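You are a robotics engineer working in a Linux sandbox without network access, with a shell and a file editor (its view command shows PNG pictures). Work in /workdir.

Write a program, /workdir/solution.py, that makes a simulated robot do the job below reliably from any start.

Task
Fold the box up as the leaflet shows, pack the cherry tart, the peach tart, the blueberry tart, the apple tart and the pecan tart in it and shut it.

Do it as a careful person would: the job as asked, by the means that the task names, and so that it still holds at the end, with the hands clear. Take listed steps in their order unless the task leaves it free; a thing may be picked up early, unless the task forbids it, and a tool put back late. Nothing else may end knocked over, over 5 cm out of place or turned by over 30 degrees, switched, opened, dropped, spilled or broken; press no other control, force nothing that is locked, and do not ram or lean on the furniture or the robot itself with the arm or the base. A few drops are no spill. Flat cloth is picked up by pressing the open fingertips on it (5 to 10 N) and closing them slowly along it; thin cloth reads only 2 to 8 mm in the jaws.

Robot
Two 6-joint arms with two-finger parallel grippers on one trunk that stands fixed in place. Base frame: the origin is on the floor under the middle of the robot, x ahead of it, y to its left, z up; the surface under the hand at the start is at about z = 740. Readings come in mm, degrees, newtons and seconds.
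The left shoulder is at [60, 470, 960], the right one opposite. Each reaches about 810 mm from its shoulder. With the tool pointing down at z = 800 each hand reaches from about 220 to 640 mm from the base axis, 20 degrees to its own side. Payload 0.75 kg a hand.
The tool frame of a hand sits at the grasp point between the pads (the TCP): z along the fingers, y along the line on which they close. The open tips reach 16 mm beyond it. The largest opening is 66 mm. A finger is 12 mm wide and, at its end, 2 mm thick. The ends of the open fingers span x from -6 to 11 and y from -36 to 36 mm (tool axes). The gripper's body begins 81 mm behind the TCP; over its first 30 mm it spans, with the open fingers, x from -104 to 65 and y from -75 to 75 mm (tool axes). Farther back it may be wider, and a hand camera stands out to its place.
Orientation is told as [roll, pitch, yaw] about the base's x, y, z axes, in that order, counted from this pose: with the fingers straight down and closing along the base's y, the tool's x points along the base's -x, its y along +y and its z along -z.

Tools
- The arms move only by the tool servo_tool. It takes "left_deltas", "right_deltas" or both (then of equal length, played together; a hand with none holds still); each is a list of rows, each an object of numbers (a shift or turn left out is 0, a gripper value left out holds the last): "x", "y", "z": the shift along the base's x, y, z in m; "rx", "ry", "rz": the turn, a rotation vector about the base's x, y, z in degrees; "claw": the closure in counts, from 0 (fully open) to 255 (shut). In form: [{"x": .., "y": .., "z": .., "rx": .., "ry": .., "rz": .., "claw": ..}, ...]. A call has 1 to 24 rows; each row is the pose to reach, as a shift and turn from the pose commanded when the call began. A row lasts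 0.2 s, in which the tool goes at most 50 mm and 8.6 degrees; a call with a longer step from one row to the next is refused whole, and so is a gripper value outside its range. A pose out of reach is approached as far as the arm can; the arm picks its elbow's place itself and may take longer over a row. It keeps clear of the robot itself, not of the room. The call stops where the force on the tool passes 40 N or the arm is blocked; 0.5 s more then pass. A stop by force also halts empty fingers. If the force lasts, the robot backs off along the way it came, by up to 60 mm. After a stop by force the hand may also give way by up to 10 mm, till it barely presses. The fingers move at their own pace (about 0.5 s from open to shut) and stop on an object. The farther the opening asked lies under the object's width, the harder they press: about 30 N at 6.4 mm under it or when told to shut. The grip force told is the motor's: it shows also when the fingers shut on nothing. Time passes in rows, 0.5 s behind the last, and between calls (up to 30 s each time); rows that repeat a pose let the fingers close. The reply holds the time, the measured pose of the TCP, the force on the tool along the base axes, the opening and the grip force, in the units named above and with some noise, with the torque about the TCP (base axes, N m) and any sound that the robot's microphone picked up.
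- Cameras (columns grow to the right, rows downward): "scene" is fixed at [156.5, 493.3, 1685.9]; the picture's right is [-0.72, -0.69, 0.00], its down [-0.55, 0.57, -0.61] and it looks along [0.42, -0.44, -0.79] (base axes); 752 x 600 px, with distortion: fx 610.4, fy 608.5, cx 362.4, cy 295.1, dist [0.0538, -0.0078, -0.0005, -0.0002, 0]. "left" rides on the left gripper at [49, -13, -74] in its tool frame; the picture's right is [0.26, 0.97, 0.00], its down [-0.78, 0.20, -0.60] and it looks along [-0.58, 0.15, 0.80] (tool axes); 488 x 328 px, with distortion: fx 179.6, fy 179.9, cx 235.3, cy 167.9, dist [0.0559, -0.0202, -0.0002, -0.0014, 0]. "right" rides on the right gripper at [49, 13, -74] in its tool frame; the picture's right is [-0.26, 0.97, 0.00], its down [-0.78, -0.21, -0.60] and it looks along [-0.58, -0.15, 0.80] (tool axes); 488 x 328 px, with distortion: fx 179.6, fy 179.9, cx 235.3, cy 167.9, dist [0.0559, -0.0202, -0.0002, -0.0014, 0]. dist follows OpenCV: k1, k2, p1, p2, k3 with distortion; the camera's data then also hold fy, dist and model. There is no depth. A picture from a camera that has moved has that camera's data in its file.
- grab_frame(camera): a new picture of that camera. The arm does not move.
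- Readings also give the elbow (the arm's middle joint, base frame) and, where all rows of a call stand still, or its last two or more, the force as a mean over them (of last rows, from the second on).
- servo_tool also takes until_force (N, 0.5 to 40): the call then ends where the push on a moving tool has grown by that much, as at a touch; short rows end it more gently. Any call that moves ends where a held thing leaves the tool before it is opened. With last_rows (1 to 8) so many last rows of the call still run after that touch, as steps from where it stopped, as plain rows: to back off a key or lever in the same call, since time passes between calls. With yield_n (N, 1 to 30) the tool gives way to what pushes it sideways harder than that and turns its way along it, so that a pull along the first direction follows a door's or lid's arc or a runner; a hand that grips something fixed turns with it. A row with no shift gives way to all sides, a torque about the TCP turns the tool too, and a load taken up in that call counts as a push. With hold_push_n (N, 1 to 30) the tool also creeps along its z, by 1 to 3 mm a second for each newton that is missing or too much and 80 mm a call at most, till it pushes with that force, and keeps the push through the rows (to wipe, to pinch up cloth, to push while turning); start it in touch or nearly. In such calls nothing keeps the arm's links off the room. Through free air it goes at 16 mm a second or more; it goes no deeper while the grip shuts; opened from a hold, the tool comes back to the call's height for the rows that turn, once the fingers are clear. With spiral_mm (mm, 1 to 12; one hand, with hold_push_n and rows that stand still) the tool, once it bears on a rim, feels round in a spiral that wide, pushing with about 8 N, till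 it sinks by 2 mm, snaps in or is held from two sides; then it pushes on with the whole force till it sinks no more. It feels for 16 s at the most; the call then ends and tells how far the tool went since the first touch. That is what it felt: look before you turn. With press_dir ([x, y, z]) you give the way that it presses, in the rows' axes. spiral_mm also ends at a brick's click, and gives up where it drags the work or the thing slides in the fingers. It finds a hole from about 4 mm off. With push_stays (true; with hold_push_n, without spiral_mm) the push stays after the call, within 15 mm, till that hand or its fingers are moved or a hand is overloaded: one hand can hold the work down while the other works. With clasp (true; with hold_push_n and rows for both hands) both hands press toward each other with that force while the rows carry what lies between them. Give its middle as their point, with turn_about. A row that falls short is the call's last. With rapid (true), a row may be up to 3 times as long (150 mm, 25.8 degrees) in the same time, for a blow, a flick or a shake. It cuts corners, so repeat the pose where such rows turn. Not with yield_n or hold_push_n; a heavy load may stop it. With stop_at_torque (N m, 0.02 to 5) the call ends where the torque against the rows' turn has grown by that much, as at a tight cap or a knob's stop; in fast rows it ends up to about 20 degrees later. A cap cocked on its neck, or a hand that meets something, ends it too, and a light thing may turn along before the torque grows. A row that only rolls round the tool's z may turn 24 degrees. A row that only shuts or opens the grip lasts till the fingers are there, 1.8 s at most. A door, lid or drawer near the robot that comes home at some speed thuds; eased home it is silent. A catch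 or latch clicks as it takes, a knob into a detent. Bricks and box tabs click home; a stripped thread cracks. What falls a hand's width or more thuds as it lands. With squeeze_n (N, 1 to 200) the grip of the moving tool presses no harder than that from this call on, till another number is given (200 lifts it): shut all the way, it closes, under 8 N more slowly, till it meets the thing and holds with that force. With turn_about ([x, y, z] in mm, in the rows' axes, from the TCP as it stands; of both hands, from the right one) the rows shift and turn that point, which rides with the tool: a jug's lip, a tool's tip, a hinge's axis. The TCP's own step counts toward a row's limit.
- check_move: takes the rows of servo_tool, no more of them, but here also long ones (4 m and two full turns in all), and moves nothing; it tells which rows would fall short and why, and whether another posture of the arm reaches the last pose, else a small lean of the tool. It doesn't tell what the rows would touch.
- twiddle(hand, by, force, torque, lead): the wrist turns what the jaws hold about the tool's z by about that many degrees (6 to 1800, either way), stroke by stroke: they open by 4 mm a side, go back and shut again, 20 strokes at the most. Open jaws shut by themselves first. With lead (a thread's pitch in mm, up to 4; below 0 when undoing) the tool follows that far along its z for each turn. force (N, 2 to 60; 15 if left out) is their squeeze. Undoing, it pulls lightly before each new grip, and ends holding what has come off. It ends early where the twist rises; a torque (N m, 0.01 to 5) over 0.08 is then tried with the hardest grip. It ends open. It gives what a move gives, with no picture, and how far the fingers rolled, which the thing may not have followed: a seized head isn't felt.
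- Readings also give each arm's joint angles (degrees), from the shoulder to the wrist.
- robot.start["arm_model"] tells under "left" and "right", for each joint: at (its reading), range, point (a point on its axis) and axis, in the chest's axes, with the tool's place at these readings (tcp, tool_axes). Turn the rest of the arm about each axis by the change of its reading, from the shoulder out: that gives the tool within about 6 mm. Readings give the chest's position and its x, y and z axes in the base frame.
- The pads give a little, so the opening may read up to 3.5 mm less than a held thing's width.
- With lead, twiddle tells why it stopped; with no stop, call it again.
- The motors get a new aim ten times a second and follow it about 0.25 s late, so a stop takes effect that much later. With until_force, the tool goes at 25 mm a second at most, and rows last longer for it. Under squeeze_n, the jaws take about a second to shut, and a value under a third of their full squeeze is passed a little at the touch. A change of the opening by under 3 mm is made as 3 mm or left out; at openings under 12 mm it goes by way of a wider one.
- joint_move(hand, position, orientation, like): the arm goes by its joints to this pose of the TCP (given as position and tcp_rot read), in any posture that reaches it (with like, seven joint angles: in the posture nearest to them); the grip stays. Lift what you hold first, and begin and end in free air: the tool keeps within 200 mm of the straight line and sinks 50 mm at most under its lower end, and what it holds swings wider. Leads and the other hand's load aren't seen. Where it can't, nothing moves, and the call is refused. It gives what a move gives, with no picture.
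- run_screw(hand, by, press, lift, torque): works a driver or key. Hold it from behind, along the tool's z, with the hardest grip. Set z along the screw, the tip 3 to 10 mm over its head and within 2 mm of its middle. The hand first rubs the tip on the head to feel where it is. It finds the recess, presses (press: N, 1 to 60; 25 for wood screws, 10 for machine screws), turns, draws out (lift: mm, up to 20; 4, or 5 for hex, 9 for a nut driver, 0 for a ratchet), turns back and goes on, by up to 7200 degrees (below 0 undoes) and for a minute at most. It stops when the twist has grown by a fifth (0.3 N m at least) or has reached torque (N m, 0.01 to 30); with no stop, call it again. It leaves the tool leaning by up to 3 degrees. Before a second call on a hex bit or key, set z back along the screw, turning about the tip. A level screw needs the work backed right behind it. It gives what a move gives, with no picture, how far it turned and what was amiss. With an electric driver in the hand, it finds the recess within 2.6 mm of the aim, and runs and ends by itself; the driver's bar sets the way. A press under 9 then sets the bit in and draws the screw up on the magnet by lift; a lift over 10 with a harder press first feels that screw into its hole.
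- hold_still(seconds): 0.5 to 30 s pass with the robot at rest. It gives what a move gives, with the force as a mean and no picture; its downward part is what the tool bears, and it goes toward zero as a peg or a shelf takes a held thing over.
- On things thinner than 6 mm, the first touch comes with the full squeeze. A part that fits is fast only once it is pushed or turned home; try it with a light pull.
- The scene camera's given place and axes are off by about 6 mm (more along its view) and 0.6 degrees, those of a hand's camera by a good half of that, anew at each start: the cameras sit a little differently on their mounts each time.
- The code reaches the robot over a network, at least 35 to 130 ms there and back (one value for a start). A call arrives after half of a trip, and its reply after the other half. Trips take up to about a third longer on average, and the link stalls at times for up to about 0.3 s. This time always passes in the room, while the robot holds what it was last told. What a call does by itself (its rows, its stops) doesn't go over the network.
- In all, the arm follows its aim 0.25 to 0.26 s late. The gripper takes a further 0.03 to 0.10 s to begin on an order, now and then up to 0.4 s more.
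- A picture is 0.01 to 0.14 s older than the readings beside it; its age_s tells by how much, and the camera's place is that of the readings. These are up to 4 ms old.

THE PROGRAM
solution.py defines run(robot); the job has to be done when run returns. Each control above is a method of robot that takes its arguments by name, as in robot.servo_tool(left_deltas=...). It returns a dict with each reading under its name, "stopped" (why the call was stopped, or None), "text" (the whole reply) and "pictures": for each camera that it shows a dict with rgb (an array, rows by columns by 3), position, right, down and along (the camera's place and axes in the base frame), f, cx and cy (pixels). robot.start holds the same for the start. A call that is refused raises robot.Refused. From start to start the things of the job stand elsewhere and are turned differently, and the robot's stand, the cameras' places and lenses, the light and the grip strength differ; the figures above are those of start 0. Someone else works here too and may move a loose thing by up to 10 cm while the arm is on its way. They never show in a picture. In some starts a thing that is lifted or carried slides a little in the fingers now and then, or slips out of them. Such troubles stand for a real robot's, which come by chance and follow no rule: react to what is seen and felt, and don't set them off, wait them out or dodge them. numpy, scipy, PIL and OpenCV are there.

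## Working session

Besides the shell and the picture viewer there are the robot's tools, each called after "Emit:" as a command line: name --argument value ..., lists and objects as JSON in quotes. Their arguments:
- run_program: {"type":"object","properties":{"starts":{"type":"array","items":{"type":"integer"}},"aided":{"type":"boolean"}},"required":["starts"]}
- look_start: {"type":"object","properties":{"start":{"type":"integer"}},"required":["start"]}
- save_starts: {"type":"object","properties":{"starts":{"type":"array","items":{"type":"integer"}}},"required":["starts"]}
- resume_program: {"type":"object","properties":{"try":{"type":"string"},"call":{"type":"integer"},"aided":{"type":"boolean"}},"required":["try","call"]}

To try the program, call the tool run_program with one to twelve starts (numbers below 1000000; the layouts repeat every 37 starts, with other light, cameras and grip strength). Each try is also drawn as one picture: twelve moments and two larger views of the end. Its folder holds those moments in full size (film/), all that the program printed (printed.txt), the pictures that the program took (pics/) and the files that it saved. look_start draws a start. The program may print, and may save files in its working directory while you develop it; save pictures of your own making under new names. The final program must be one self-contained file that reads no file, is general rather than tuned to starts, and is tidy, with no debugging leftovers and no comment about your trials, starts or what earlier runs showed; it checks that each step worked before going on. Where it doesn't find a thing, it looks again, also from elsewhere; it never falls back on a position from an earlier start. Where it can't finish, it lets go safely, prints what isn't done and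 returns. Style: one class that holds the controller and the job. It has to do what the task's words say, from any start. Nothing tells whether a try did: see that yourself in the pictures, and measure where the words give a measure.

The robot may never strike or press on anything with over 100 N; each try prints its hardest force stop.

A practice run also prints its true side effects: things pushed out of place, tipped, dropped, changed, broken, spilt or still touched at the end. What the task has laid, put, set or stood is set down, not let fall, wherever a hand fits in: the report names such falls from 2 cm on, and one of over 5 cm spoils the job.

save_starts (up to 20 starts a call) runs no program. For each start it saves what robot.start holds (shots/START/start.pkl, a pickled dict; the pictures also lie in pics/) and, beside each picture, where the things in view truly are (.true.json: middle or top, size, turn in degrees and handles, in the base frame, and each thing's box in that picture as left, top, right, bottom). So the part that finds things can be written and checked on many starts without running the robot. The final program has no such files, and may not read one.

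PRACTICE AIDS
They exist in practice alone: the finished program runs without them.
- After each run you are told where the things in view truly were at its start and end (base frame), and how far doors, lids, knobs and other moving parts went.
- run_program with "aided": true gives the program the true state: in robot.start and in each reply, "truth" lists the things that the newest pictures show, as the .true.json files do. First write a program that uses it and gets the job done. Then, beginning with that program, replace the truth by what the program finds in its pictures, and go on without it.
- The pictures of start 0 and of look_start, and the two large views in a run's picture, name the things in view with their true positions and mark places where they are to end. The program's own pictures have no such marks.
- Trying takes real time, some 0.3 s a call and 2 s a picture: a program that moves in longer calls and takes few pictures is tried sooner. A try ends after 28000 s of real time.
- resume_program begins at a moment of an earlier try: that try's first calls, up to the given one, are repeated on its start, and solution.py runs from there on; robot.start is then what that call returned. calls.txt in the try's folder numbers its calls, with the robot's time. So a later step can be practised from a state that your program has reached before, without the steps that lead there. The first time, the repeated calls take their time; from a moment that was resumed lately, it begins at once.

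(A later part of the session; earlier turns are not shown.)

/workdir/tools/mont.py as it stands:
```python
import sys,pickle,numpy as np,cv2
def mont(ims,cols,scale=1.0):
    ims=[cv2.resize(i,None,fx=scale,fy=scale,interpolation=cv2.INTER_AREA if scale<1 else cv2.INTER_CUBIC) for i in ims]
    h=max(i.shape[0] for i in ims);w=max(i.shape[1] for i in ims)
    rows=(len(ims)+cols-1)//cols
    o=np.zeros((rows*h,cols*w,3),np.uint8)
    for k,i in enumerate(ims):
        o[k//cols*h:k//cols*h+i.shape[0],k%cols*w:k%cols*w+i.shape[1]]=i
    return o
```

Emit:
run_program --starts '[37003,115120,193240,271325,349442,427567,505644,583778,661864,739986,818087,896211]'

```text
start 37003: the program ran to its end; ended at 1205 s after 693 calls; force stops 0; side effects: none; picture: runs/085_start37003/film.png
truly, at the start (base frame, mm): box middle [401.0, 148.0, 741.0], turned 143.0 degrees; cherry tart middle [445.0, -520.0, 760.0], turned 2.0 degrees; box inside top [400.0, 147.0, 743.0], turned 143.0 degrees; peach tart middle [447.0, -430.0, 760.0], turned 42.0 degrees; blueberry tart middle [440.0, -340.0, 760.0], turned 82.0 degrees; apple tart middle [683.0, 447.0, 760.0], turned -128.0 degrees; pecan tart middle [598.0, 407.0, 760.0], turned -88.0 degrees; box left lid wing middle [342.0, -107.0, 741.0], turned to 0.0 degrees (shut 90.0, open 0.0); box back wall middle [328.0, 51.0, 741.0], turned to -0.0 degrees (shut 90.0, open 0.0); box right back ear middle [236.0, 121.0, 741.0], turned to 0.0 degrees (shut 90.0, open 0.0); box right side middle [308.0, 217.0, 741.0], turned to 0.0 degrees (shut 90.0, open 0.0); box lid middle [259.0, -41.0, 741.0], turned to -0.0 degrees (shut 90.0, open 0.0); box lid flap middle [193.0, -130.0, 741.0], turned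 to 0.0 degrees (shut 90.0, open 0.0); box left back ear middle [421.0, -17.0, 741.0], turned to 0.0 degrees (shut 90.0, open 0.0); box left side middle [493.0, 79.0, 741.0], turned to 0.0 degrees (shut 90.0, open 0.0); box right lid wing middle [172.0, 20.0, 741.0], turned to 0.0 degrees (shut 90.0, open 0.0)
truly, at the end (base frame, mm): box middle [405.0, 51.0, 741.0], turned -180.0 degrees; box inside top [405.0, 49.0, 743.0], turned -180.0 degrees; cooling board middle [444.0, -430.0, 745.0], turned 2.0 degrees; box wall top middle [404.0, 144.0, 790.0], turned to 88.8 degrees (shut 90.0, open 0.0); box front wall middle [404.0, 147.0, 766.0], turned to 89.4 degrees (shut 90.0, open 0.0); box lid flap middle [404.0, 136.0, 767.0], turned to 86.3 degrees (shut 90.0, open 0.0); box lid middle [405.0, 43.0, 788.0], turned to 93.4 degrees (shut 90.0, open 0.0); box back wall middle [405.0, -47.0, 766.0], turned to 87.4 degrees (shut 90.0, open 0.0); box right lid wing middle [319.0, 46.0, 769.0], turned to 94.8 degrees (shut 90.0, open 0.0); cooling board middle [641.0, 427.0, 745.0], turned 112.0 degrees; box right back ear middle [341.0, -43.0, 766.0], turned to 89.4 degrees (shut 90.0, open 0.0); box right side middle [313.0, 50.0, 766.0], turned to 89.7 degrees (shut 90.0, open 0.0); box left lid wing middle [492.0, 47.0, 769.0], turned to 90.0 degrees (shut 90.0, open 0.0); box left side middle [496.0, 51.0, 766.0], turned to 89.9 degrees (shut 90.0, open 0.0)
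truly, parts that move: box left lid wing turns from 90 (shut) to 0 (open) degrees: 0 at the start, 0 to 150.9 on the way, 90 at the end; box back wall turns from 90 (shut) to 0 (open) degrees: -0 at the start, -0.4 to 90.5 on the way, 87.4 at the end; box right back ear turns from 90 (shut) to 0 (open) degrees: 0 at the start, -43.3 to 149.4 on the way, 89.4 at the end; box right side turns from 90 (shut) to 0 (open) degrees: 0 at the start, 0 to 150.3 on the way, 89.7 at the end; box lid turns from 90 (shut) to 0 (open) degrees: -0 at the start, -1.6 to 93.4 on the way, 93.4 at the end; box lid flap turns from 90 (shut) to 0 (open) degrees: 0 at the start, -8.4 to 109.4 on the way, 86.3 at the end; box left back ear turns from 90 (shut) to 0 (open) degrees: 0 at the start, -61.2 to 148.7 on the way, 89.4 at the end; box left side turns from 90 (shut) to 0 (open) degrees: 0 at the start, 0 to 155.5 on the way, 89.9 at the end

start 115120: the program ran to its end; ended at 1217 s after 701 calls; force stops 0; side effects: none; picture: runs/085_start115120/film.png
truly, at the start (base frame, mm): box middle [397.0, -152.0, 741.0], turned 148.0 degrees; cherry tart middle [539.0, -485.0, 760.0], turned 140.0 degrees; box inside top [396.0, -153.0, 743.0], turned 148.0 degrees; peach tart middle [477.0, -551.0, 760.0], turned -180.0 degrees; blueberry tart middle [423.0, -623.0, 760.0], turned -140.0 degrees; apple tart middle [453.0, 340.0, 760.0], turned -133.0 degrees; pecan tart middle [364.0, 309.0, 760.0], turned -93.0 degrees; box right front ear middle [365.0, 14.0, 741.0], turned to -0.0 degrees (shut 90.0, open 0.0); box right side middle [299.0, -90.0, 741.0], turned to 0.0 degrees (shut 90.0, open 0.0); box front wall middle [461.0, -49.0, 741.0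], turned to -0.0 degrees (shut 90.0, open 0.0); box wall top middle [476.0, -26.0, 741.0], turned to -0.0 degrees (shut 90.0, open 0.0); box inner wall middle [490.0, -3.0, 741.0], turned to 0.0 degrees (shut 90.0, open 0.0); box left lid wing middle [359.0, -411.0, 741.0], turned to 0.0 degrees (shut 90.0, open 0.0); box left back ear middle [431.0, -315.0, 741.0], turned to 0.0 degrees (shut 90.0, open 0.0); box lid middle [271.0, -351.0, 741.0], turned to -0.0 degrees (shut 90.0, open 0.0); cooling board middle [480.0, -553.0, 745.0], turned 140.0 degrees
truly, at the end (base frame, mm): box middle [399.0, 21.0, 741.0], turned 180.0 degrees; box inside top [399.0, 20.0, 743.0], turned 180.0 degrees; cooling board middle [408.0, 325.0, 745.0], turned 107.0 degrees; box wall top middle [399.0, 115.0, 789.0], turned to 91.0 degrees (shut 90.0, open 0.0); box front wall middle [399.0, 118.0, 766.0], turned to 89.4 degrees (shut 90.0, open 0.0); box inner wall middle [399.0, 111.0, 766.0], turned to 88.2 degrees (shut 90.0, open 0.0); box lid flap middle [399.0, 106.0, 764.0], turned to 85.4 degrees (shut 90.0, open 0.0); box back wall middle [399.0, -76.0, 766.0], turned to 87.6 degrees (shut 90.0, open 0.0); box right back ear middle [334.0, -72.0, 766.0], turned to 89.4 degrees (shut 90.0, open 0.0); cooling board middle [480.0, -553.0, 745.0], turned 140.0 degrees; box lid middle [399.0, 14.0, 786.0], turned to 94.3 degrees (shut 90.0, open 0.0); box right side middle [307.0, 22.0, 766.0], turned to 89.5 degrees (shut 90.0, open 0.0); box right lid wing middle [314.0, 17.0, 768.0], turned to 96.4 degrees (shut 90.0, open 0.0); box left side middle [490.0, 21.0, 766.0], turned to 90.1 degrees (shut 90.0, open 0.0); leaflet middle [777.0, -223.0, 873.0], turned -102.0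 degrees
truly, parts that move: box right front ear turns from 90 (shut) to 0 (open) degrees: -0 at the start, -37.7 to 152 on the way, 89.6 at the end; box right side turns from 90 (shut) to 0 (open) degrees: 0 at the start, 0 to 148.7 on the way, 89.5 at the end; box front wall turns from 90 (shut) to 0 (open) degrees: -0 at the start, -3.2 to 90.6 on the way, 89.4 at the end; box wall top turns from 90 (shut) to 0 (open) degrees: -0 at the start, -0.2 to 97.2 on the way, 91 at the end; box inner wall turns from 90 (shut) to 0 (open) degrees: 0 at the start, 0 to 109.9 on the way, 88.2 at the end; box left lid wing turns from 90 (shut) to 0 (open) degrees: 0 at the start, -0.2 to 161 on the way, 92.1 at the end; box left back ear turns from 90 (shut) to 0 (open) degrees: 0 at the start, -46 to 152.1 on the way, 89.4 at the end; box lid turns from 90 (shut) to 0 (open) degrees: -0 at the start, -2.4 to 94.3 on the way, 94.3 at the end

start 193240: the program ran to its end; ended at 1257 s after 677 calls; force stops 0; side effects: none; picture: runs/085_start193240/film.png
truly, at the start (base frame, mm): box middle [389.0, 61.0, 741.0], turned -174.0 degrees; cherry tart middle [336.0, -574.0, 760.0], turned -61.0 degrees; box inside top [389.0, 59.0, 743.0], turned -174.0 degrees; peach tart middle [417.0, -535.0, 760.0], turned -21.0 degrees; blueberry tart middle [494.0, -488.0, 760.0], turned 19.0 degrees; apple tart middle [534.0, 333.0, 760.0], turned 38.0 degrees; pecan tart middle [626.0, 350.0, 760.0], turned 78.0 degrees; box right side middle [274.0, 48.0, 741.0], turned to 0.0 degrees (shut 90.0, open 0.0); box front wall middle [375.0, 181.0, 741.0], turned to -0.0 degrees (shut 90.0, open 0.0); box right front ear middle [260.0, 170.0, 741.0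], turned to -0.0 degrees (shut 90.0, open 0.0); box wall top middle [372.0, 208.0, 741.0], turned to -0.0 degrees (shut 90.0, open 0.0); box inner wall middle [369.0, 235.0, 741.0], turned to 0.0 degrees (shut 90.0, open 0.0); box lid flap middle [428.0, -284.0, 741.0], turned to 0.0 degrees (shut 90.0, open 0.0); box left side middle [504.0, 74.0, 741.0], turned to 0.0 degrees (shut 90.0, open 0.0); box back wall middle [403.0, -59.0, 741.0], turned to -0.0 degrees (shut 90.0, open 0.0); box lid middle [416.0, -174.0, 741.0], turned to 0.0 degrees (shut 90.0, open 0.0)
truly, at the end (base frame, mm): box inside top [417.0, 19.0, 743.0], turned 180.0 degrees; box wall top middle [418.0, 114.0, 790.0], turned to 84.6 degrees (shut 90.0, open 0.0); cooling board middle [580.0, 342.0, 745.0], turned -82.0 degrees; box front wall middle [418.0, 117.0, 766.0], turned to 89.4 degrees (shut 90.0, open 0.0); box inner wall middle [418.0, 110.0, 767.0], turned to 94.6 degrees (shut 90.0, open 0.0); box lid flap middle [418.0, 106.0, 768.0], turned to 86.5 degrees (shut 90.0, open 0.0); cooling board middle [416.0, -532.0, 745.0], turned -61.0 degrees; box back wall middle [417.0, -77.0, 766.0], turned to 87.4 degrees (shut 90.0, open 0.0); box lid middle [417.0, 13.0, 788.0], turned to 93.2 degrees (shut 90.0, open 0.0); box right lid wing middle [332.0, 17.0, 770.0], turned to 96.6 degrees (shut 90.0, open 0.0); box right side middle [326.0, 21.0, 766.0], turned to 89.8 degrees (shut 90.0, open 0.0); box left side middle [509.0, 20.0, 766.0], turned to 89.8 degrees (shut 90.0, open 0.0)
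truly, parts that move: box right side turns from 90 (shut) to 0 (open) degrees: 0 at the start, 0 to 149.3 on the way, 89.8 at the end; box front wall turns from 90 (shut) to 0 (open) degrees: -0 at the start, -2.1 to 90.5 on the way, 89.4 at the end; box right front ear turns from 90 (shut) to 0 (open) degrees: -0 at the start, -39.9 to 147.4 on the way, 89.6 at the end; box wall top turns from 90 (shut) to 0 (open) degrees: -0 at the start, -0 to 97.5 on the way, 84.6 at the end; box inner wall turns from 90 (shut) to 0 (open) degrees: 0 at the start, 0 to 110.1 on the way, 94.6 at the end; box lid flap turns from 90 (shut) to 0 (open) degrees: 0 at the start, -3.8 to 114.4 on the way, 86.5 at the end; box left side turns from 90 (shut) to 0 (open) degrees: 0 at the start, 0 to 155.9 on the way, 89.8 at the end; box back wall turns from 90 (shut) to 0 (open) degrees: -0 at the start, -0.2 to 90.5 on the way, 87.4 at the end

start 271325: the program ran to its end; ended at 1102 s after 645 calls; force stops 0; side effects: none; picture: runs/085_start271325/film.png
truly, at the start (base frame, mm): box middle [361.0, -12.0, 741.0], turned -10.0 degrees; cherry tart middle [308.0, -324.0, 760.0], turned -79.0 degrees; box inside top [361.0, -10.0, 743.0], turned -10.0 degrees; peach tart middle [397.0, -311.0, 760.0], turned -39.0 degrees; blueberry tart middle [484.0, -289.0, 760.0], turned 1.0 degrees; apple tart middle [308.0, 472.0, 760.0], turned 84.0 degrees; pecan tart middle [359.0, 551.0, 760.0], turned 124.0 degrees; box lid middle [401.0, 221.0, 741.0], turned to 0.0 degrees (shut 90.0, open 0.0); box right lid wing middle [505.0, 207.0, 741.0], turned to 0.0 degrees (shut 90.0, open 0.0); box lid flap middle [419.0, 331.0, 741.0], turned to 0.0 degrees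 (shut 90.0, open 0.0); box left lid wing middle [297.0, 242.0, 741.0], turned to 0.0 degrees (shut 90.0, open 0.0); box back wall middle [381.0, 107.0, 741.0], turned to -0.0 degrees (shut 90.0, open 0.0); box right back ear middle [495.0, 88.0, 741.0], turned to 0.0 degrees (shut 90.0, open 0.0); box wall top middle [336.0, -158.0, 741.0], turned to -0.0 degrees (shut 90.0, open 0.0); box front wall middle [341.0, -131.0, 741.0], turned to -0.0 degrees (shut 90.0, open 0.0); box inner wall middle [332.0, -184.0, 741.0], turned to 0.0 degrees (shut 90.0, open 0.0)
truly, at the end (base frame, mm): box middle [400.0, -21.0, 741.0], turned 0.0 degrees; cherry tart middle [397.0, -20.0, 753.0], turned -50.0 degrees; box inside top [400.0, -19.0, 743.0], turned 0.0 degrees; peach tart middle [359.0, -69.0, 753.0], turned 27.0 degrees; blueberry tart middle [436.0, -68.0, 753.0], turned 69.0 degrees; apple tart middle [361.0, 28.0, 753.0], turned 54.0 degrees; pecan tart middle [437.0, 28.0, 753.0], turned 19.0 degrees; cooling board middle [396.0, -308.0, 745.0], turned -79.0 degrees; box wall top middle [399.0, -114.0, 790.0], turned to 86.5 degrees (shut 90.0, open 0.0); cooling board middle [334.0, 511.0, 745.0], turned -36.0 degrees; box front wall middle [399.0, -118.0, 766.0], turned to 89.4 degrees (shut 90.0, open 0.0); box inner wall middle [399.0, -111.0, 766.0], turned to 92.6 degrees (shut 90.0, open 0.0); box lid flap middle [399.0, -106.0, 767.0], turned to 86.3 degrees (shut 90.0, open 0.0); box right front ear middle [461.0, -115.0, 766.0], turned to 89.6 degrees (shut 90.0, open 0.0); box back wall middle [400.0, 77.0, 766.0], turned to 87.5 degrees (shut 90.0, open 0.0); box right back ear middle [465.0, 72.0, 765.0], turned to 89.5 degrees (shut 90.0, open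 0.0)
truly, parts that move: box lid turns from 90 (shut) to 0 (open) degrees: 0 at the start, -4.9 to 93.4 on the way, 93.4 at the end; box right lid wing turns from 90 (shut) to 0 (open) degrees: 0 at the start, 0 to 172 on the way, 88.5 at the end; box lid flap turns from 90 (shut) to 0 (open) degrees: 0 at the start, -8.7 to 115.2 on the way, 86.3 at the end; box left lid wing turns from 90 (shut) to 0 (open) degrees: 0 at the start, -0.3 to 161.7 on the way, 96.2 at the end; box back wall turns from 90 (shut) to 0 (open) degrees: -0 at the start, -0.1 to 90.5 on the way, 87.5 at the end; box right back ear turns from 90 (shut) to 0 (open) degrees: 0 at the start, -72.6 to 155.2 on the way, 89.5 at the end; box wall top turns from 90 (shut) to 0 (open) degrees: -0 at the start, -0.1 to 97.4 on the way, 86.5 at the end; box front wall turns from 90 (shut) to 0 (open) degrees: -0 at the start, -2.4 to 90.5 on the way, 89.4 at the end

start 349442: the program ran to its end; ended at 1226 s after 665 calls; force stops 0; side effects: none; picture: runs/085_start349442/film.png
truly, at the start (base frame, mm): box middle [428.0, 88.0, 741.0], turned 176.0 degrees; cherry tart middle [621.0, -509.0, 760.0], turned 3.0 degrees; box inside top [428.0, 86.0, 743.0], turned 176.0 degrees; peach tart middle [621.0, -419.0, 760.0], turned 43.0 degrees; blueberry tart middle [612.0, -329.0, 760.0], turned 83.0 degrees; apple tart middle [390.0, 517.0, 760.0], turned -90.0 degrees; pecan tart middle [347.0, 434.0, 760.0], turned -50.0 degrees; box right front ear middle [322.0, 219.0, 741.0], turned to -0.0 degrees (shut 90.0, open 0.0); box front wall middle [437.0, 208.0, 741.0], turned to -0.0 degrees (shut 90.0, open 0.0); box wall top middle [439.0, 236.0, 741.0],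 turned to -0.0 degrees (shut 90.0, open 0.0); box inner wall middle [441.0, 262.0, 741.0], turned to 0.0 degrees (shut 90.0, open 0.0); box right side middle [313.0, 96.0, 741.0], turned to 0.0 degrees (shut 90.0, open 0.0); box right lid wing middle [305.0, -143.0, 741.0], turned to 0.0 degrees (shut 90.0, open 0.0); box left front ear middle [553.0, 201.0, 741.0], turned to -0.0 degrees (shut 90.0, open 0.0); box right back ear middle [304.0, -23.0, 741.0], turned to 0.0 degrees (shut 90.0, open 0.0); box left side middle [544.0, 79.0, 741.0], turned to 0.0 degrees (shut 90.0, open 0.0)
truly, at the end (base frame, mm): box inside top [405.0, 17.0, 743.0], turned -179.0 degrees; cooling board middle [368.0, 476.0, 745.0], turned 150.0 degrees; box wall top middle [403.0, 113.0, 790.0], turned to 85.1 degrees (shut 90.0, open 0.0); box front wall middle [403.0, 116.0, 766.0], turned to 89.4 degrees (shut 90.0, open 0.0); box inner wall middle [403.0, 109.0, 766.0], turned to 94.0 degrees (shut 90.0, open 0.0); box lid flap middle [403.0, 104.0, 766.0], turned to 86.1 degrees (shut 90.0, open 0.0); box back wall middle [406.0, -79.0, 766.0], turned to 87.6 degrees (shut 90.0, open 0.0); cooling board middle [618.0, -419.0, 745.0], turned 3.0 degrees; box lid middle [405.0, 12.0, 787.0], turned to 93.6 degrees (shut 90.0, open 0.0); leaflet middle [714.0, 177.0, 873.0], turned -85.0 degrees; box right side middle [313.0, 17.0, 766.0], turned to 89.4 degrees (shut 90.0, open 0.0); box right lid wing middle [319.0, 13.0, 769.0], turned to 94.2 degrees (shut 90.0, open 0.0); box left side middle [496.0, 21.0, 766.0], turned to 90.1 degrees (shut 90.0, open 0.0)
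truly, parts that move: box right front ear turns from 90 (shut) to 0 (open) degrees: -0 at the start, -43 to 148.3 on the way, 89.6 at the end; box front wall turns from 90 (shut) to 0 (open) degrees: -0 at the start, -2.1 to 90.6 on the way, 89.4 at the end; box wall top turns from 90 (shut) to 0 (open) degrees: -0 at the start, -0 to 97.6 on the way, 85.1 at the end; box inner wall turns from 90 (shut) to 0 (open) degrees: 0 at the start, 0 to 110.1 on the way, 94 at the end; box right side turns from 90 (shut) to 0 (open) degrees: 0 at the start, 0 to 150 on the way, 89.4 at the end; box right lid wing turns from 90 (shut) to 0 (open) degrees: 0 at the start, 0 to 172 on the way, 94.2 at the end; box left front ear turns from 90 (shut) to 0 (open) degrees: -0 at the start, -56 to 152.9 on the way, 89.6 at the end; box right back ear turns from 90 (shut) to 0 (open) degrees: 0 at the start, -42.2 to 150.7 on the way, 89.7 at the end

start 427567: the program ran to its end; ended at 1183 s after 697 calls; force stops 0; side effects: none; picture: runs/085_start427567/film.png
truly, at the start (base frame, mm): box middle [330.0, 70.0, 741.0], turned 159.0 degrees; cherry tart middle [516.0, -312.0, 760.0], turned -78.0 degrees; box inside top [329.0, 68.0, 743.0], turned 159.0 degrees; peach tart middle [605.0, -298.0, 760.0], turned -38.0 degrees; blueberry tart middle [692.0, -275.0, 760.0], turned 2.0 degrees; apple tart middle [424.0, 415.0, 760.0], turned -170.0 degrees; pecan tart middle [335.0, 444.0, 760.0], turned -130.0 degrees; box front wall middle [374.0, 183.0, 741.0], turned to -0.0 degrees (shut 90.0, open 0.0); box wall top middle [384.0, 208.0, 741.0], turned to -0.0 degrees (shut 90.0, open 0.0); box inner wall middle [393.0, 233.0, 741.0], turned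 to 0.0 degrees (shut 90.0, open 0.0); box left front ear middle [482.0, 142.0, 741.0], turned to -0.0 degrees (shut 90.0, open 0.0); box right front ear middle [267.0, 226.0, 741.0], turned to -0.0 degrees (shut 90.0, open 0.0); box left side middle [438.0, 28.0, 741.0], turned to 0.0 degrees (shut 90.0, open 0.0); box right side middle [222.0, 112.0, 741.0], turned to 0.0 degrees (shut 90.0, open 0.0); box back wall middle [286.0, -43.0, 741.0], turned to -0.0 degrees (shut 90.0, open 0.0); cooling board middle [379.0, 429.0, 745.0], turned 70.0 degrees
truly, at the end (base frame, mm): box wall top middle [400.0, 167.0, 790.0], turned to 87.8 degrees (shut 90.0, open 0.0); cooling board middle [379.0, 429.0, 745.0], turned 70.0 degrees; box front wall middle [400.0, 170.0, 766.0], turned to 89.4 degrees (shut 90.0, open 0.0); box inner wall middle [400.0, 163.0, 766.0], turned to 91.3 degrees (shut 90.0, open 0.0); box lid flap middle [400.0, 159.0, 766.0], turned to 86.0 degrees (shut 90.0, open 0.0); cooling board middle [604.0, -295.0, 745.0], turned -78.0 degrees; box lid middle [402.0, 66.0, 788.0], turned to 93.7 degrees (shut 90.0, open 0.0); box right lid wing middle [316.0, 68.0, 769.0], turned to 95.5 degrees (shut 90.0, open 0.0); box right side middle [310.0, 72.0, 766.0], turned to 90.0 degrees (shut 90.0, open 0.0); box left side middle [493.0, 75.0, 766.0], turned to 90.2 degrees (shut 90.0, open 0.0); box back wall middle [403.0, -24.0, 766.0], turned to 87.5 degrees (shut 90.0, open 0.0); leaflet middle [759.0, 208.0, 873.0], turned -87.0 degrees
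truly, parts that move: box front wall turns from 90 (shut) to 0 (open) degrees: -0 at the start, -2.1 to 90.6 on the way, 89.4 at the end; box wall top turns from 90 (shut) to 0 (open) degrees: -0 at the start, -0 to 97.7 on the way, 87.8 at the end; box inner wall turns from 90 (shut) to 0 (open) degrees: 0 at the start, 0 to 109.8 on the way, 91.3 at the end; box left front ear turns from 90 (shut) to 0 (open) degrees: -0 at the start, -50.1 to 152.4 on the way, 89.6 at the end; box right front ear turns from 90 (shut) to 0 (open) degrees: -0 at the start, -41.8 to 147.7 on the way, 89.6 at the end; box left side turns from 90 (shut) to 0 (open) degrees: 0 at the start, 0 to 152.2 on the way, 90.2 at the end; box right side turns from 90 (shut) to 0 (open) degrees: 0 at the start, 0 to 149.7 on the way, 90 at the end; box back wall turns from 90 (shut) to 0 (open) degrees: -0 at the start, -0.3 to 90.5 on the way, 87.5 at the end

start 505644: the program ran to its end; ended at 1240 s after 692 calls; force stops 0; side effects: none; picture: runs/085_start505644/film.png
truly, at the start (base frame, mm): box middle [409.0, 4.0, 741.0], turned 151.0 degrees; cherry tart middle [425.0, -386.0, 760.0], turned -78.0 degrees; box inside top [408.0, 3.0, 743.0], turned 151.0 degrees; peach tart middle [514.0, -371.0, 760.0], turned -38.0 degrees; blueberry tart middle [601.0, -348.0, 760.0], turned 2.0 degrees; apple tart middle [510.0, 373.0, 760.0], turned 26.0 degrees; pecan tart middle [604.0, 370.0, 760.0], turned 66.0 degrees; box left back ear middle [450.0, -157.0, 741.0], turned to 0.0 degrees (shut 90.0, open 0.0); box left lid wing middle [383.0, -256.0, 741.0], turned to 0.0 degrees (shut 90.0, open 0.0); box back wall middle [350.0, -101.0, 741.0], turned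 to -0.0 degrees (shut 90.0, open 0.0); box lid middle [293.0, -201.0, 741.0], turned to 0.0 degrees (shut 90.0, open 0.0); box right front ear middle [369.0, 168.0, 741.0], turned to -0.0 degrees (shut 90.0, open 0.0); box right side middle [308.0, 61.0, 741.0], turned to 0.0 degrees (shut 90.0, open 0.0); box left side middle [510.0, -53.0, 741.0], turned to 0.0 degrees (shut 90.0, open 0.0); box front wall middle [468.0, 109.0, 741.0], turned to -0.0 degrees (shut 90.0, open 0.0); box right lid wing middle [199.0, -152.0, 741.0], turned to 0.0 degrees (shut 90.0, open 0.0)
truly, at the end (base frame, mm): box middle [403.0, 19.0, 741.0], turned 180.0 degrees; box inside top [403.0, 17.0, 743.0], turned 180.0 degrees; cooling board middle [514.0, -368.0, 745.0], turned -77.0 degrees; box wall top middle [403.0, 112.0, 790.0], turned to 85.6 degrees (shut 90.0, open 0.0); cooling board middle [557.0, 371.0, 745.0], turned -94.0 degrees; box front wall middle [404.0, 116.0, 766.0], turned to 89.4 degrees (shut 90.0, open 0.0); box inner wall middle [403.0, 109.0, 766.0], turned to 93.5 degrees (shut 90.0, open 0.0); box lid flap middle [403.0, 104.0, 765.0], turned to 85.8 degrees (shut 90.0, open 0.0); box back wall middle [403.0, -79.0, 766.0], turned to 87.5 degrees (shut 90.0, open 0.0); box right back ear middle [338.0, -74.0, 766.0], turned to 89.4 degrees (shut 90.0, open 0.0); box lid middle [403.0, 12.0, 787.0], turned to 93.9 degrees (shut 90.0, open 0.0); box right side middle [312.0, 19.0, 766.0], turned to 89.8 degrees (shut 90.0, open 0.0); box right lid wing middle [318.0, 15.0, 768.0], turned to 95.7 degrees (shut 90.0, open 0.0); box left side middle [495.0, 19.0, 766.0], turned to 89.5 degrees (shut 90.0, open 0.0)
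truly, parts that move: box left back ear turns from 90 (shut) to 0 (open) degrees: 0 at the start, -40.9 to 148.8 on the way, 89.4 at the end; box left lid wing turns from 90 (shut) to 0 (open) degrees: 0 at the start, 0 to 153.5 on the way, 91.6 at the end; box back wall turns from 90 (shut) to 0 (open) degrees: -0 at the start, -0.2 to 90.5 on the way, 87.5 at the end; box lid turns from 90 (shut) to 0 (open) degrees: 0 at the start, -5.3 to 93.9 on the way, 93.9 at the end; box right front ear turns from 90 (shut) to 0 (open) degrees: -0 at the start, -39.1 to 148.1 on the way, 89.6 at the end; box right side turns from 90 (shut) to 0 (open) degrees: 0 at the start, 0 to 149 on the way, 89.8 at the end; box left side turns from 90 (shut) to 0 (open) degrees: 0 at the start, 0 to 149.8 on the way, 89.5 at the end; box front wall turns from 90 (shut) to 0 (open) degrees: -0 at the start, -2 to 90.5 on the way, 89.4 at the end

start 583778: the program ran to its end; ended at 1113 s after 645 calls; force stops 0; side effects: none; picture: runs/085_start583778/film.png
truly, at the start (base frame, mm): box middle [393.0, 125.0, 741.0], turned 176.0 degrees; cherry tart middle [396.0, -375.0, 760.0], turned -158.0 degrees; box inside top [393.0, 123.0, 743.0], turned 176.0 degrees; peach tart middle [425.0, -460.0, 760.0], turned -118.0 degrees; blueberry tart middle [462.0, -542.0, 760.0], turned -78.0 degrees; apple tart middle [537.0, 389.0, 760.0], turned -2.0 degrees; pecan tart middle [619.0, 342.0, 760.0], turned 38.0 degrees; box front wall middle [402.0, 245.0, 741.0], turned to -0.0 degrees (shut 90.0, open 0.0); box right side middle [278.0, 134.0, 741.0], turned to 0.0 degrees (shut 90.0, open 0.0); box left side middle [509.0, 116.0, 741.0], turned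 to 0.0 degrees (shut 90.0, open 0.0); box wall top middle [404.0, 273.0, 741.0], turned to -0.0 degrees (shut 90.0, open 0.0); box back wall middle [384.0, 5.0, 741.0], turned to -0.0 degrees (shut 90.0, open 0.0); box right front ear middle [287.0, 256.0, 741.0], turned to -0.0 degrees (shut 90.0, open 0.0); box inner wall middle [406.0, 300.0, 741.0], turned to 0.0 degrees (shut 90.0, open 0.0); box left front ear middle [518.0, 239.0, 741.0], turned to -0.0 degrees (shut 90.0, open 0.0); box right back ear middle [269.0, 14.0, 741.0], turned to 0.0 degrees (shut 90.0, open 0.0)
truly, at the end (base frame, mm): box inside top [395.0, 19.0, 743.0], turned -179.0 degrees; cooling board middle [428.0, -459.0, 745.0], turned -158.0 degrees; box wall top middle [394.0, 115.0, 790.0], turned to 88.8 degrees (shut 90.0, open 0.0); box front wall middle [394.0, 118.0, 766.0], turned to 89.4 degrees (shut 90.0, open 0.0); cooling board middle [578.0, 366.0, 745.0], turned -122.0 degrees; box lid flap middle [394.0, 106.0, 766.0], turned to 85.8 degrees (shut 90.0, open 0.0); box back wall middle [396.0, -76.0, 766.0], turned to 87.5 degrees (shut 90.0, open 0.0); box lid middle [395.0, 14.0, 787.0], turned to 93.9 degrees (shut 90.0, open 0.0); box right side middle [303.0, 20.0, 766.0], turned to 89.9 degrees (shut 90.0, open 0.0); box right lid wing middle [308.0, 16.0, 768.0], turned to 90.2 degrees (shut 90.0, open 0.0); box left side middle [486.0, 22.0, 766.0], turned to 89.9 degrees (shut 90.0, open 0.0)
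truly, parts that move: box front wall turns from 90 (shut) to 0 (open) degrees: -0 at the start, -2.6 to 90.5 on the way, 89.4 at the end; box right side turns from 90 (shut) to 0 (open) degrees: 0 at the start, 0 to 151 on the way, 89.9 at the end; box left side turns from 90 (shut) to 0 (open) degrees: 0 at the start, 0 to 157.4 on the way, 89.9 at the end; box wall top turns from 90 (shut) to 0 (open) degrees: -0 at the start, -0 to 97.3 on the way, 88.8 at the end; box back wall turns from 90 (shut) to 0 (open) degrees: -0 at the start, -0.3 to 90.5 on the way, 87.5 at the end; box right front ear turns from 90 (shut) to 0 (open) degrees: -0 at the start, -46.7 to 148.8 on the way, 89.6 at the end; box inner wall turns from 90 (shut) to 0 (open) degrees: 0 at the start, 0 to 109.8 on the way, 90.4 at the end; box left front ear turns from 90 (shut) to 0 (open) degrees: -0 at the start, -67.4 to 152.8 on the way, 89.6 at the end

start 661864: the program ran to its end; ended at 1203 s after 685 calls; force stops 0; side effects: none; picture: runs/085_start661864/film.png
truly, at the start (base frame, mm): box middle [432.0, 175.0, 741.0], turned 172.0 degrees; box inside top [432.0, 173.0, 743.0], turned 172.0 degrees; peach tart middle [452.0, -287.0, 760.0], turned 141.0 degrees; blueberry tart middle [364.0, -308.0, 760.0], turned -179.0 degrees; apple tart middle [578.0, 480.0, 760.0], turned -140.0 degrees; pecan tart middle [486.0, 459.0, 760.0], turned -100.0 degrees; box lid middle [400.0, -59.0, 741.0], turned to 0.0 degrees (shut 90.0, open 0.0); box right lid wing middle [295.0, -48.0, 741.0], turned to 0.0 degrees (shut 90.0, open 0.0); box lid flap middle [385.0, -169.0, 741.0], turned to 0.0 degrees (shut 90.0, open 0.0); box back wall middle [416.0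, 55.0, 741.0], turned to -0.0 degrees (shut 90.0, open 0.0); box right back ear middle [301.0, 71.0, 741.0], turned to 0.0 degrees (shut 90.0, open 0.0); box left lid wing middle [504.0, -77.0, 741.0], turned to 0.0 degrees (shut 90.0, open 0.0); box right side middle [317.0, 190.0, 741.0], turned to 0.0 degrees (shut 90.0, open 0.0); box left back ear middle [530.0, 40.0, 741.0], turned to 0.0 degrees (shut 90.0, open 0.0); cooling board middle [452.0, -289.0, 745.0], turned 101.0 degrees; box right front ear middle [334.0, 312.0, 741.0], turned to -0.0 degrees (shut 90.0, open 0.0)
truly, at the end (base frame, mm): box wall top middle [405.0, 203.0, 790.0], turned to 86.0 degrees (shut 90.0, open 0.0); box front wall middle [405.0, 207.0, 766.0], turned to 89.4 degrees (shut 90.0, open 0.0); cooling board middle [452.0, -289.0, 745.0], turned 101.0 degrees; box inner wall middle [405.0, 200.0, 766.0], turned to 93.1 degrees (shut 90.0, open 0.0); box lid flap middle [405.0, 195.0, 767.0], turned to 86.1 degrees (shut 90.0, open 0.0); box lid middle [405.0, 103.0, 788.0], turned to 93.6 degrees (shut 90.0, open 0.0); cooling board middle [532.0, 470.0, 745.0], turned 100.0 degrees; box right lid wing middle [318.0, 105.0, 769.0], turned to 90.5 degrees (shut 90.0, open 0.0); box right side middle [314.0, 109.0, 766.0], turned to 89.8 degrees (shut 90.0, open 0.0); box left side middle [497.0, 110.0, 766.0], turned to 89.9 degrees (shut 90.0, open 0.0); box back wall middle [406.0, 12.0, 766.0], turned to 87.4 degrees (shut 90.0, open 0.0)
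truly, parts that move: box lid turns from 90 (shut) to 0 (open) degrees: 0 at the start, -4.5 to 93.6 on the way, 93.6 at the end; box right lid wing turns from 90 (shut) to 0 (open) degrees: 0 at the start, -0.3 to 159.8 on the way, 90.5 at the end; box lid flap turns from 90 (shut) to 0 (open) degrees: 0 at the start, -8.6 to 111.8 on the way, 86.1 at the end; box back wall turns from 90 (shut) to 0 (open) degrees: -0 at the start, -0.2 to 90.5 on the way, 87.4 at the end; box right back ear turns from 90 (shut) to 0 (open) degrees: 0 at the start, -48.2 to 148.7 on the way, 89.4 at the end; box left lid wing turns from 90 (shut) to 0 (open) degrees: 0 at the start, 0 to 155.3 on the way, 87.8 at the end; box right side turns from 90 (shut) to 0 (open) degrees: 0 at the start, 0 to 151.6 on the way, 89.8 at the end; box left back ear turns from 90 (shut) to 0 (open) degrees: 0 at the start, -37.1 to 150.1 on the way, 89.4 at the end

start 739986: the program ran to its end; ended at 1154 s after 688 calls; force stops 0; side effects: none; picture: runs/085_start739986/film.png
truly, at the start (base frame, mm): box middle [323.0, 91.0, 741.0], turned -161.0 degrees; cherry tart middle [565.0, -297.0, 760.0], turned 156.0 degrees; box inside top [323.0, 90.0, 743.0], turned -161.0 degrees; peach tart middle [524.0, -378.0, 760.0], turned -164.0 degrees; apple tart middle [572.0, 489.0, 760.0], turned -160.0 degrees; pecan tart middle [479.0, 501.0, 760.0], turned -120.0 degrees; box right lid wing middle [300.0, -170.0, 741.0], turned to 0.0 degrees (shut 90.0, open 0.0); box lid middle [399.0, -132.0, 741.0], turned to 0.0 degrees (shut 90.0, open 0.0); box right back ear middle [252.0, -60.0, 741.0], turned to 0.0 degrees (shut 90.0, open 0.0); box back wall middle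 [362.0, -23.0, 741.0], turned to -0.0 degrees (shut 90.0, open 0.0); box front wall middle [284.0, 206.0, 741.0], turned to -0.0 degrees (shut 90.0, open 0.0); box wall top middle [275.0, 232.0, 741.0], turned to -0.0 degrees (shut 90.0, open 0.0); box lid flap middle [435.0, -238.0, 741.0], turned to 0.0 degrees (shut 90.0, open 0.0); box inner wall middle [267.0, 257.0, 741.0], turned to 0.0 degrees (shut 90.0, open 0.0); box left front ear middle [393.0, 244.0, 741.0], turned to -0.0 degrees (shut 90.0, open 0.0); box left side middle [432.0, 128.0, 741.0], turned to 0.0 degrees (shut 90.0, open 0.0)
truly, at the end (base frame, mm): box wall top middle [401.0, 155.0, 790.0], turned to 87.6 degrees (shut 90.0, open 0.0); box front wall middle [401.0, 159.0, 766.0], turned to 89.4 degrees (shut 90.0, open 0.0); box inner wall middle [401.0, 152.0, 766.0], turned to 91.5 degrees (shut 90.0, open 0.0); box lid flap middle [401.0, 147.0, 767.0], turned to 86.2 degrees (shut 90.0, open 0.0); cooling board middle [527.0, -379.0, 745.0], turned 156.0 degrees; cooling board middle [525.0, 495.0, 745.0], turned 80.0 degrees; box lid middle [402.0, 55.0, 788.0], turned to 93.4 degrees (shut 90.0, open 0.0); box right lid wing middle [316.0, 57.0, 769.0], turned to 95.4 degrees (shut 90.0, open 0.0); box right side middle [310.0, 61.0, 766.0], turned to 89.8 degrees (shut 90.0, open 0.0); box left side middle [493.0, 62.0, 766.0], turned to 89.9 degrees (shut 90.0, open 0.0); box back wall middle [402.0, -36.0, 766.0], turned to 87.4 degrees (shut 90.0, open 0.0); leaflet middle [702.0, 203.0, 873.0], turned -85.0 degrees
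truly, parts that move: box right lid wing turns from 90 (shut) to 0 (open) degrees: 0 at the start, 0 to 160.1 on the way, 95.4 at the end; box lid turns from 90 (shut) to 0 (open) degrees: 0 at the start, -0.1 to 93.4 on the way, 93.4 at the end; box right back ear turns from 90 (shut) to 0 (open) degrees: 0 at the start, -44.7 to 150.1 on the way, 89.4 at the end; box back wall turns from 90 (shut) to 0 (open) degrees: -0 at the start, -1.7 to 90.5 on the way, 87.4 at the end; box front wall turns from 90 (shut) to 0 (open) degrees: -0 at the start, -2.5 to 90.5 on the way, 89.4 at the end; box wall top turns from 90 (shut) to 0 (open) degrees: -0 at the start, -0 to 97.3 on the way, 87.6 at the end; box lid flap turns from 90 (shut) to 0 (open) degrees: 0 at the start, -3.4 to 114.6 on the way, 86.2 at the end; box inner wall turns from 90 (shut) to 0 (open) degrees: 0 at the start, 0 to 110 on the way, 91.5 at the end

start 818087: the program ran to its end; ended at 1296 s after 702 calls; force stops 0; side effects: none; picture: runs/085_start818087/film.png
truly, at the start (base frame, mm): box middle [464.0, 57.0, 741.0], turned -172.0 degrees; cherry tart middle [587.0, -413.0, 760.0], turned 120.0 degrees; box inside top [464.0, 56.0, 743.0], turned -172.0 degrees; peach tart middle [506.0, -453.0, 760.0], turned 160.0 degrees; blueberry tart middle [430.0, -501.0, 760.0], turned -160.0 degrees; apple tart middle [487.0, 356.0, 760.0], turned 130.0 degrees; pecan tart middle [467.0, 448.0, 760.0], turned 170.0 degrees; box right lid wing middle [393.0, -194.0, 741.0], turned to 0.0 degrees (shut 90.0, open 0.0); box right front ear middle [333.0, 163.0, 741.0], turned to -0.0 degrees (shut 90.0, open 0.0); box right side middle [350.0, 41.0, 741.0], turned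 to 0.0 degrees (shut 90.0, open 0.0); box right back ear middle [367.0, -78.0, 741.0], turned to 0.0 degrees (shut 90.0, open 0.0); box lid middle [497.0, -176.0, 741.0], turned to 0.0 degrees (shut 90.0, open 0.0); box front wall middle [447.0, 177.0, 741.0], turned to -0.0 degrees (shut 90.0, open 0.0); box wall top middle [443.0, 204.0, 741.0], turned to -0.0 degrees (shut 90.0, open 0.0); box lid flap middle [513.0, -286.0, 741.0], turned to 0.0 degrees (shut 90.0, open 0.0); box inner wall middle [440.0, 231.0, 741.0], turned to 0.0 degrees (shut 90.0, open 0.0)
truly, at the end (base frame, mm): box inside top [400.0, 15.0, 743.0], turned -180.0 degrees; cooling board middle [477.0, 402.0, 745.0], turned 10.0 degrees; box wall top middle [400.0, 110.0, 790.0], turned to 86.7 degrees (shut 90.0, open 0.0); cooling board middle [507.0, -456.0, 745.0], turned 120.0 degrees; box front wall middle [400.0, 114.0, 766.0], turned to 89.4 degrees (shut 90.0, open 0.0); box inner wall middle [400.0, 107.0, 766.0], turned to 92.4 degrees (shut 90.0, open 0.0); box lid flap middle [400.0, 102.0, 767.0], turned to 86.2 degrees (shut 90.0, open 0.0); box back wall middle [401.0, -81.0, 766.0], turned to 87.5 degrees (shut 90.0, open 0.0); box lid middle [400.0, 10.0, 788.0], turned to 93.5 degrees (shut 90.0, open 0.0); box right lid wing middle [315.0, 13.0, 769.0], turned to 95.6 degrees (shut 90.0, open 0.0); box right side middle [309.0, 17.0, 766.0], turned to 89.9 degrees (shut 90.0, open 0.0); box left side middle [492.0, 17.0, 766.0], turned to 90.1 degrees (shut 90.0, open 0.0)
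truly, parts that move: box right lid wing turns from 90 (shut) to 0 (open) degrees: 0 at the start, 0 to 161.5 on the way, 95.6 at the end; box right front ear turns from 90 (shut) to 0 (open) degrees: -0 at the start, -46.6 to 148.2 on the way, 89.6 at the end; box right side turns from 90 (shut) to 0 (open) degrees: 0 at the start, -2.5 to 151 on the way, 89.9 at the end; box right back ear turns from 90 (shut) to 0 (open) degrees: 0 at the start, -46.1 to 149 on the way, 89.4 at the end; box lid turns from 90 (shut) to 0 (open) degrees: 0 at the start, -2.2 to 93.5 on the way, 93.5 at the end; box front wall turns from 90 (shut) to 0 (open) degrees: -0 at the start, -0.7 to 90.5 on the way, 89.4 at the end; box wall top turns from 90 (shut) to 0 (open) degrees: -0 at the start, -0.1 to 97.4 on the way, 86.7 at the end; box lid flap turns from 90 (shut) to 0 (open) degrees: 0 at the start, -1.9 to 117.9 on the way, 86.2 at the end

start 896211: the program ran to its end; ended at 1175 s after 689 calls; force stops 0; side effects: none; picture: runs/085_start896211/film.png
truly, at the start (base frame, mm): box middle [474.0, -2.0, 741.0], turned 163.0 degrees; cherry tart middle [321.0, -443.0, 760.0], turned -99.0 degrees; box inside top [474.0, -4.0, 743.0], turned 163.0 degrees; peach tart middle [410.0, -462.0, 760.0], turned -59.0 degrees; blueberry tart middle [499.0, -472.0, 760.0], turned -19.0 degrees; apple tart middle [501.0, 378.0, 760.0], turned -38.0 degrees; pecan tart middle [540.0, 292.0, 760.0], turned 2.0 degrees; box right side middle [363.0, 31.0, 741.0], turned to 0.0 degrees (shut 90.0, open 0.0); box right front ear middle [399.0, 148.0, 741.0], turned to -0.0 degrees (shut 90.0, open 0.0); box right back ear middle [329.0, -84.0, 741.0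], turned to 0.0 degrees (shut 90.0, open 0.0); box front wall middle [509.0, 113.0, 741.0], turned to -0.0 degrees (shut 90.0, open 0.0); box right lid wing middle [304.0, -201.0, 741.0], turned to 0.0 degrees (shut 90.0, open 0.0); box wall top middle [517.0, 140.0, 741.0], turned to -0.0 degrees (shut 90.0, open 0.0); box lid middle [406.0, -229.0, 741.0], turned to 0.0 degrees (shut 90.0, open 0.0); box lid flap middle [374.0, -335.0, 741.0], turned to 0.0 degrees (shut 90.0, open 0.0); box back wall middle [439.0, -118.0, 741.0], turned to -0.0 degrees (shut 90.0, open 0.0)
truly, at the end (base frame, mm): box middle [396.0, 22.0, 741.0], turned -179.0 degrees; box inside top [396.0, 20.0, 743.0], turned -179.0 degrees; cooling board middle [410.0, -459.0, 745.0], turned -99.0 degrees; cooling board middle [521.0, 335.0, 745.0], turned -158.0 degrees; box wall top middle [394.0, 115.0, 790.0], turned to 88.5 degrees (shut 90.0, open 0.0); box front wall middle [394.0, 119.0, 766.0], turned to 89.4 degrees (shut 90.0, open 0.0); box lid flap middle [394.0, 107.0, 766.0], turned to 86.4 degrees (shut 90.0, open 0.0); box back wall middle [398.0, -76.0, 766.0], turned to 87.8 degrees (shut 90.0, open 0.0); box lid middle [396.0, 15.0, 788.0], turned to 93.4 degrees (shut 90.0, open 0.0); box right lid wing middle [311.0, 16.0, 769.0], turned to 96.8 degrees (shut 90.0, open 0.0); box right side middle [304.0, 20.0, 766.0], turned to 89.4 degrees (shut 90.0, open 0.0); box left side middle [488.0, 24.0, 766.0], turned to 89.4 degrees (shut 90.0, open 0.0)
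truly, parts that move: box right side turns from 90 (shut) to 0 (open) degrees: 0 at the start, 0 to 153.2 on the way, 89.4 at the end; box right front ear turns from 90 (shut) to 0 (open) degrees: -0 at the start, -54.1 to 148.1 on the way, 89.6 at the end; box right back ear turns from 90 (shut) to 0 (open) degrees: 0 at the start, -53.8 to 151.9 on the way, 89.8 at the end; box front wall turns from 90 (shut) to 0 (open) degrees: -0 at the start, -2.7 to 90.9 on the way, 89.4 at the end; box right lid wing turns from 90 (shut) to 0 (open) degrees: 0 at the start, 0 to 162.3 on the way, 96.8 at the end; box wall top turns from 90 (shut) to 0 (open) degrees: -0 at the start, -0 to 98.1 on the way, 88.5 at the end; box lid turns from 90 (shut) to 0 (open) degrees: 0 at the start, -2.8 to 93.4 on the way, 93.4 at the end; box lid flap turns from 90 (shut) to 0 (open) degrees: 0 at the start, -4 to 122.7 on the way, 86.4 at the end
```

```bash
cd /workdir; cmp solution.py old/final_v3.py && cmp solution.py runs/085_start37003/solution.py && echo same; for d in runs/085_*; do echo "$d: $(cat $d/printed.txt | tr '\n' ' ')"; done; cat /tmp/mont.py
```

```text
same
runs/085_start115120: 
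runs/085_start193240: 
runs/085_start271325: 
runs/085_start349442: 
runs/085_start37003: 
runs/085_start427567: 
runs/085_start505644: 
runs/085_start583778: 
runs/085_start661864: 
runs/085_start739986: 
runs/085_start818087: 
runs/085_start896211: 
import glob, os, cv2, numpy as np
tiles=[]; ends=[]
for d in sorted(glob.glob('runs/078_start*')):
    ps=sorted(glob.glob(d+'/pics/*_left.png')+glob.glob(d+'/pics/*_right.png'), key=lambda p:int(os.path.basename(p).split('_')[0]))
    sc={int(os.path.basename(p).split('_')[0]) for p in glob.glob(d+'/pics/*_scene.png')}
    lone=[p for p in ps if int(os.path.basename(p).split('_')[0])+1 not in sc]
    print(d,[os.path.basename(p) for p in lone[-3:]])
    for store,p in ((tiles,lone[-2]),(ends,lone[-1])):
        im=cv2.imread(p); cv2.putText(im,d[-3:],(5,22),0,0.8,(0,255,255),2); store.append(im)
for store,n in ((tiles,'v/a.png'),(ends,'v/b.png')):
    cv2.imwrite(n,np.vstack([np.hstack(store[i:i+3]) for i in range(0,12,3)]))
```

```bash
cd /workdir; sed -i "s/078_start/085_start/; s/d\[-3:\]/d.split('start')[1]/" /tmp/mont.py; python3 /tmp/mont.py
```

```text
runs/085_start115120 ['683_left.png', '695_left.png', '724_left.png']
runs/085_start193240 ['661_left.png', '673_left.png', '702_left.png']
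runs/085_start271325 ['628_left.png', '641_left.png', '670_right.png']
runs/085_start349442 ['652_left.png', '664_left.png', '693_left.png']
runs/085_start37003 ['674_left.png', '686_left.png', '715_left.png']
runs/085_start427567 ['679_left.png', '691_left.png', '720_left.png']
runs/085_start505644 ['676_left.png', '688_left.png', '717_left.png']
runs/085_start583778 ['627_left.png', '639_left.png', '670_left.png']
runs/085_start661864 ['665_left.png', '677_left.png', '706_left.png']
runs/085_start739986 ['670_left.png', '682_left.png', '711_left.png']
runs/085_start818087 ['683_left.png', '695_left.png', '724_left.png']
runs/085_start896211 ['670_left.png', '682_left.png', '711_left.png']
```

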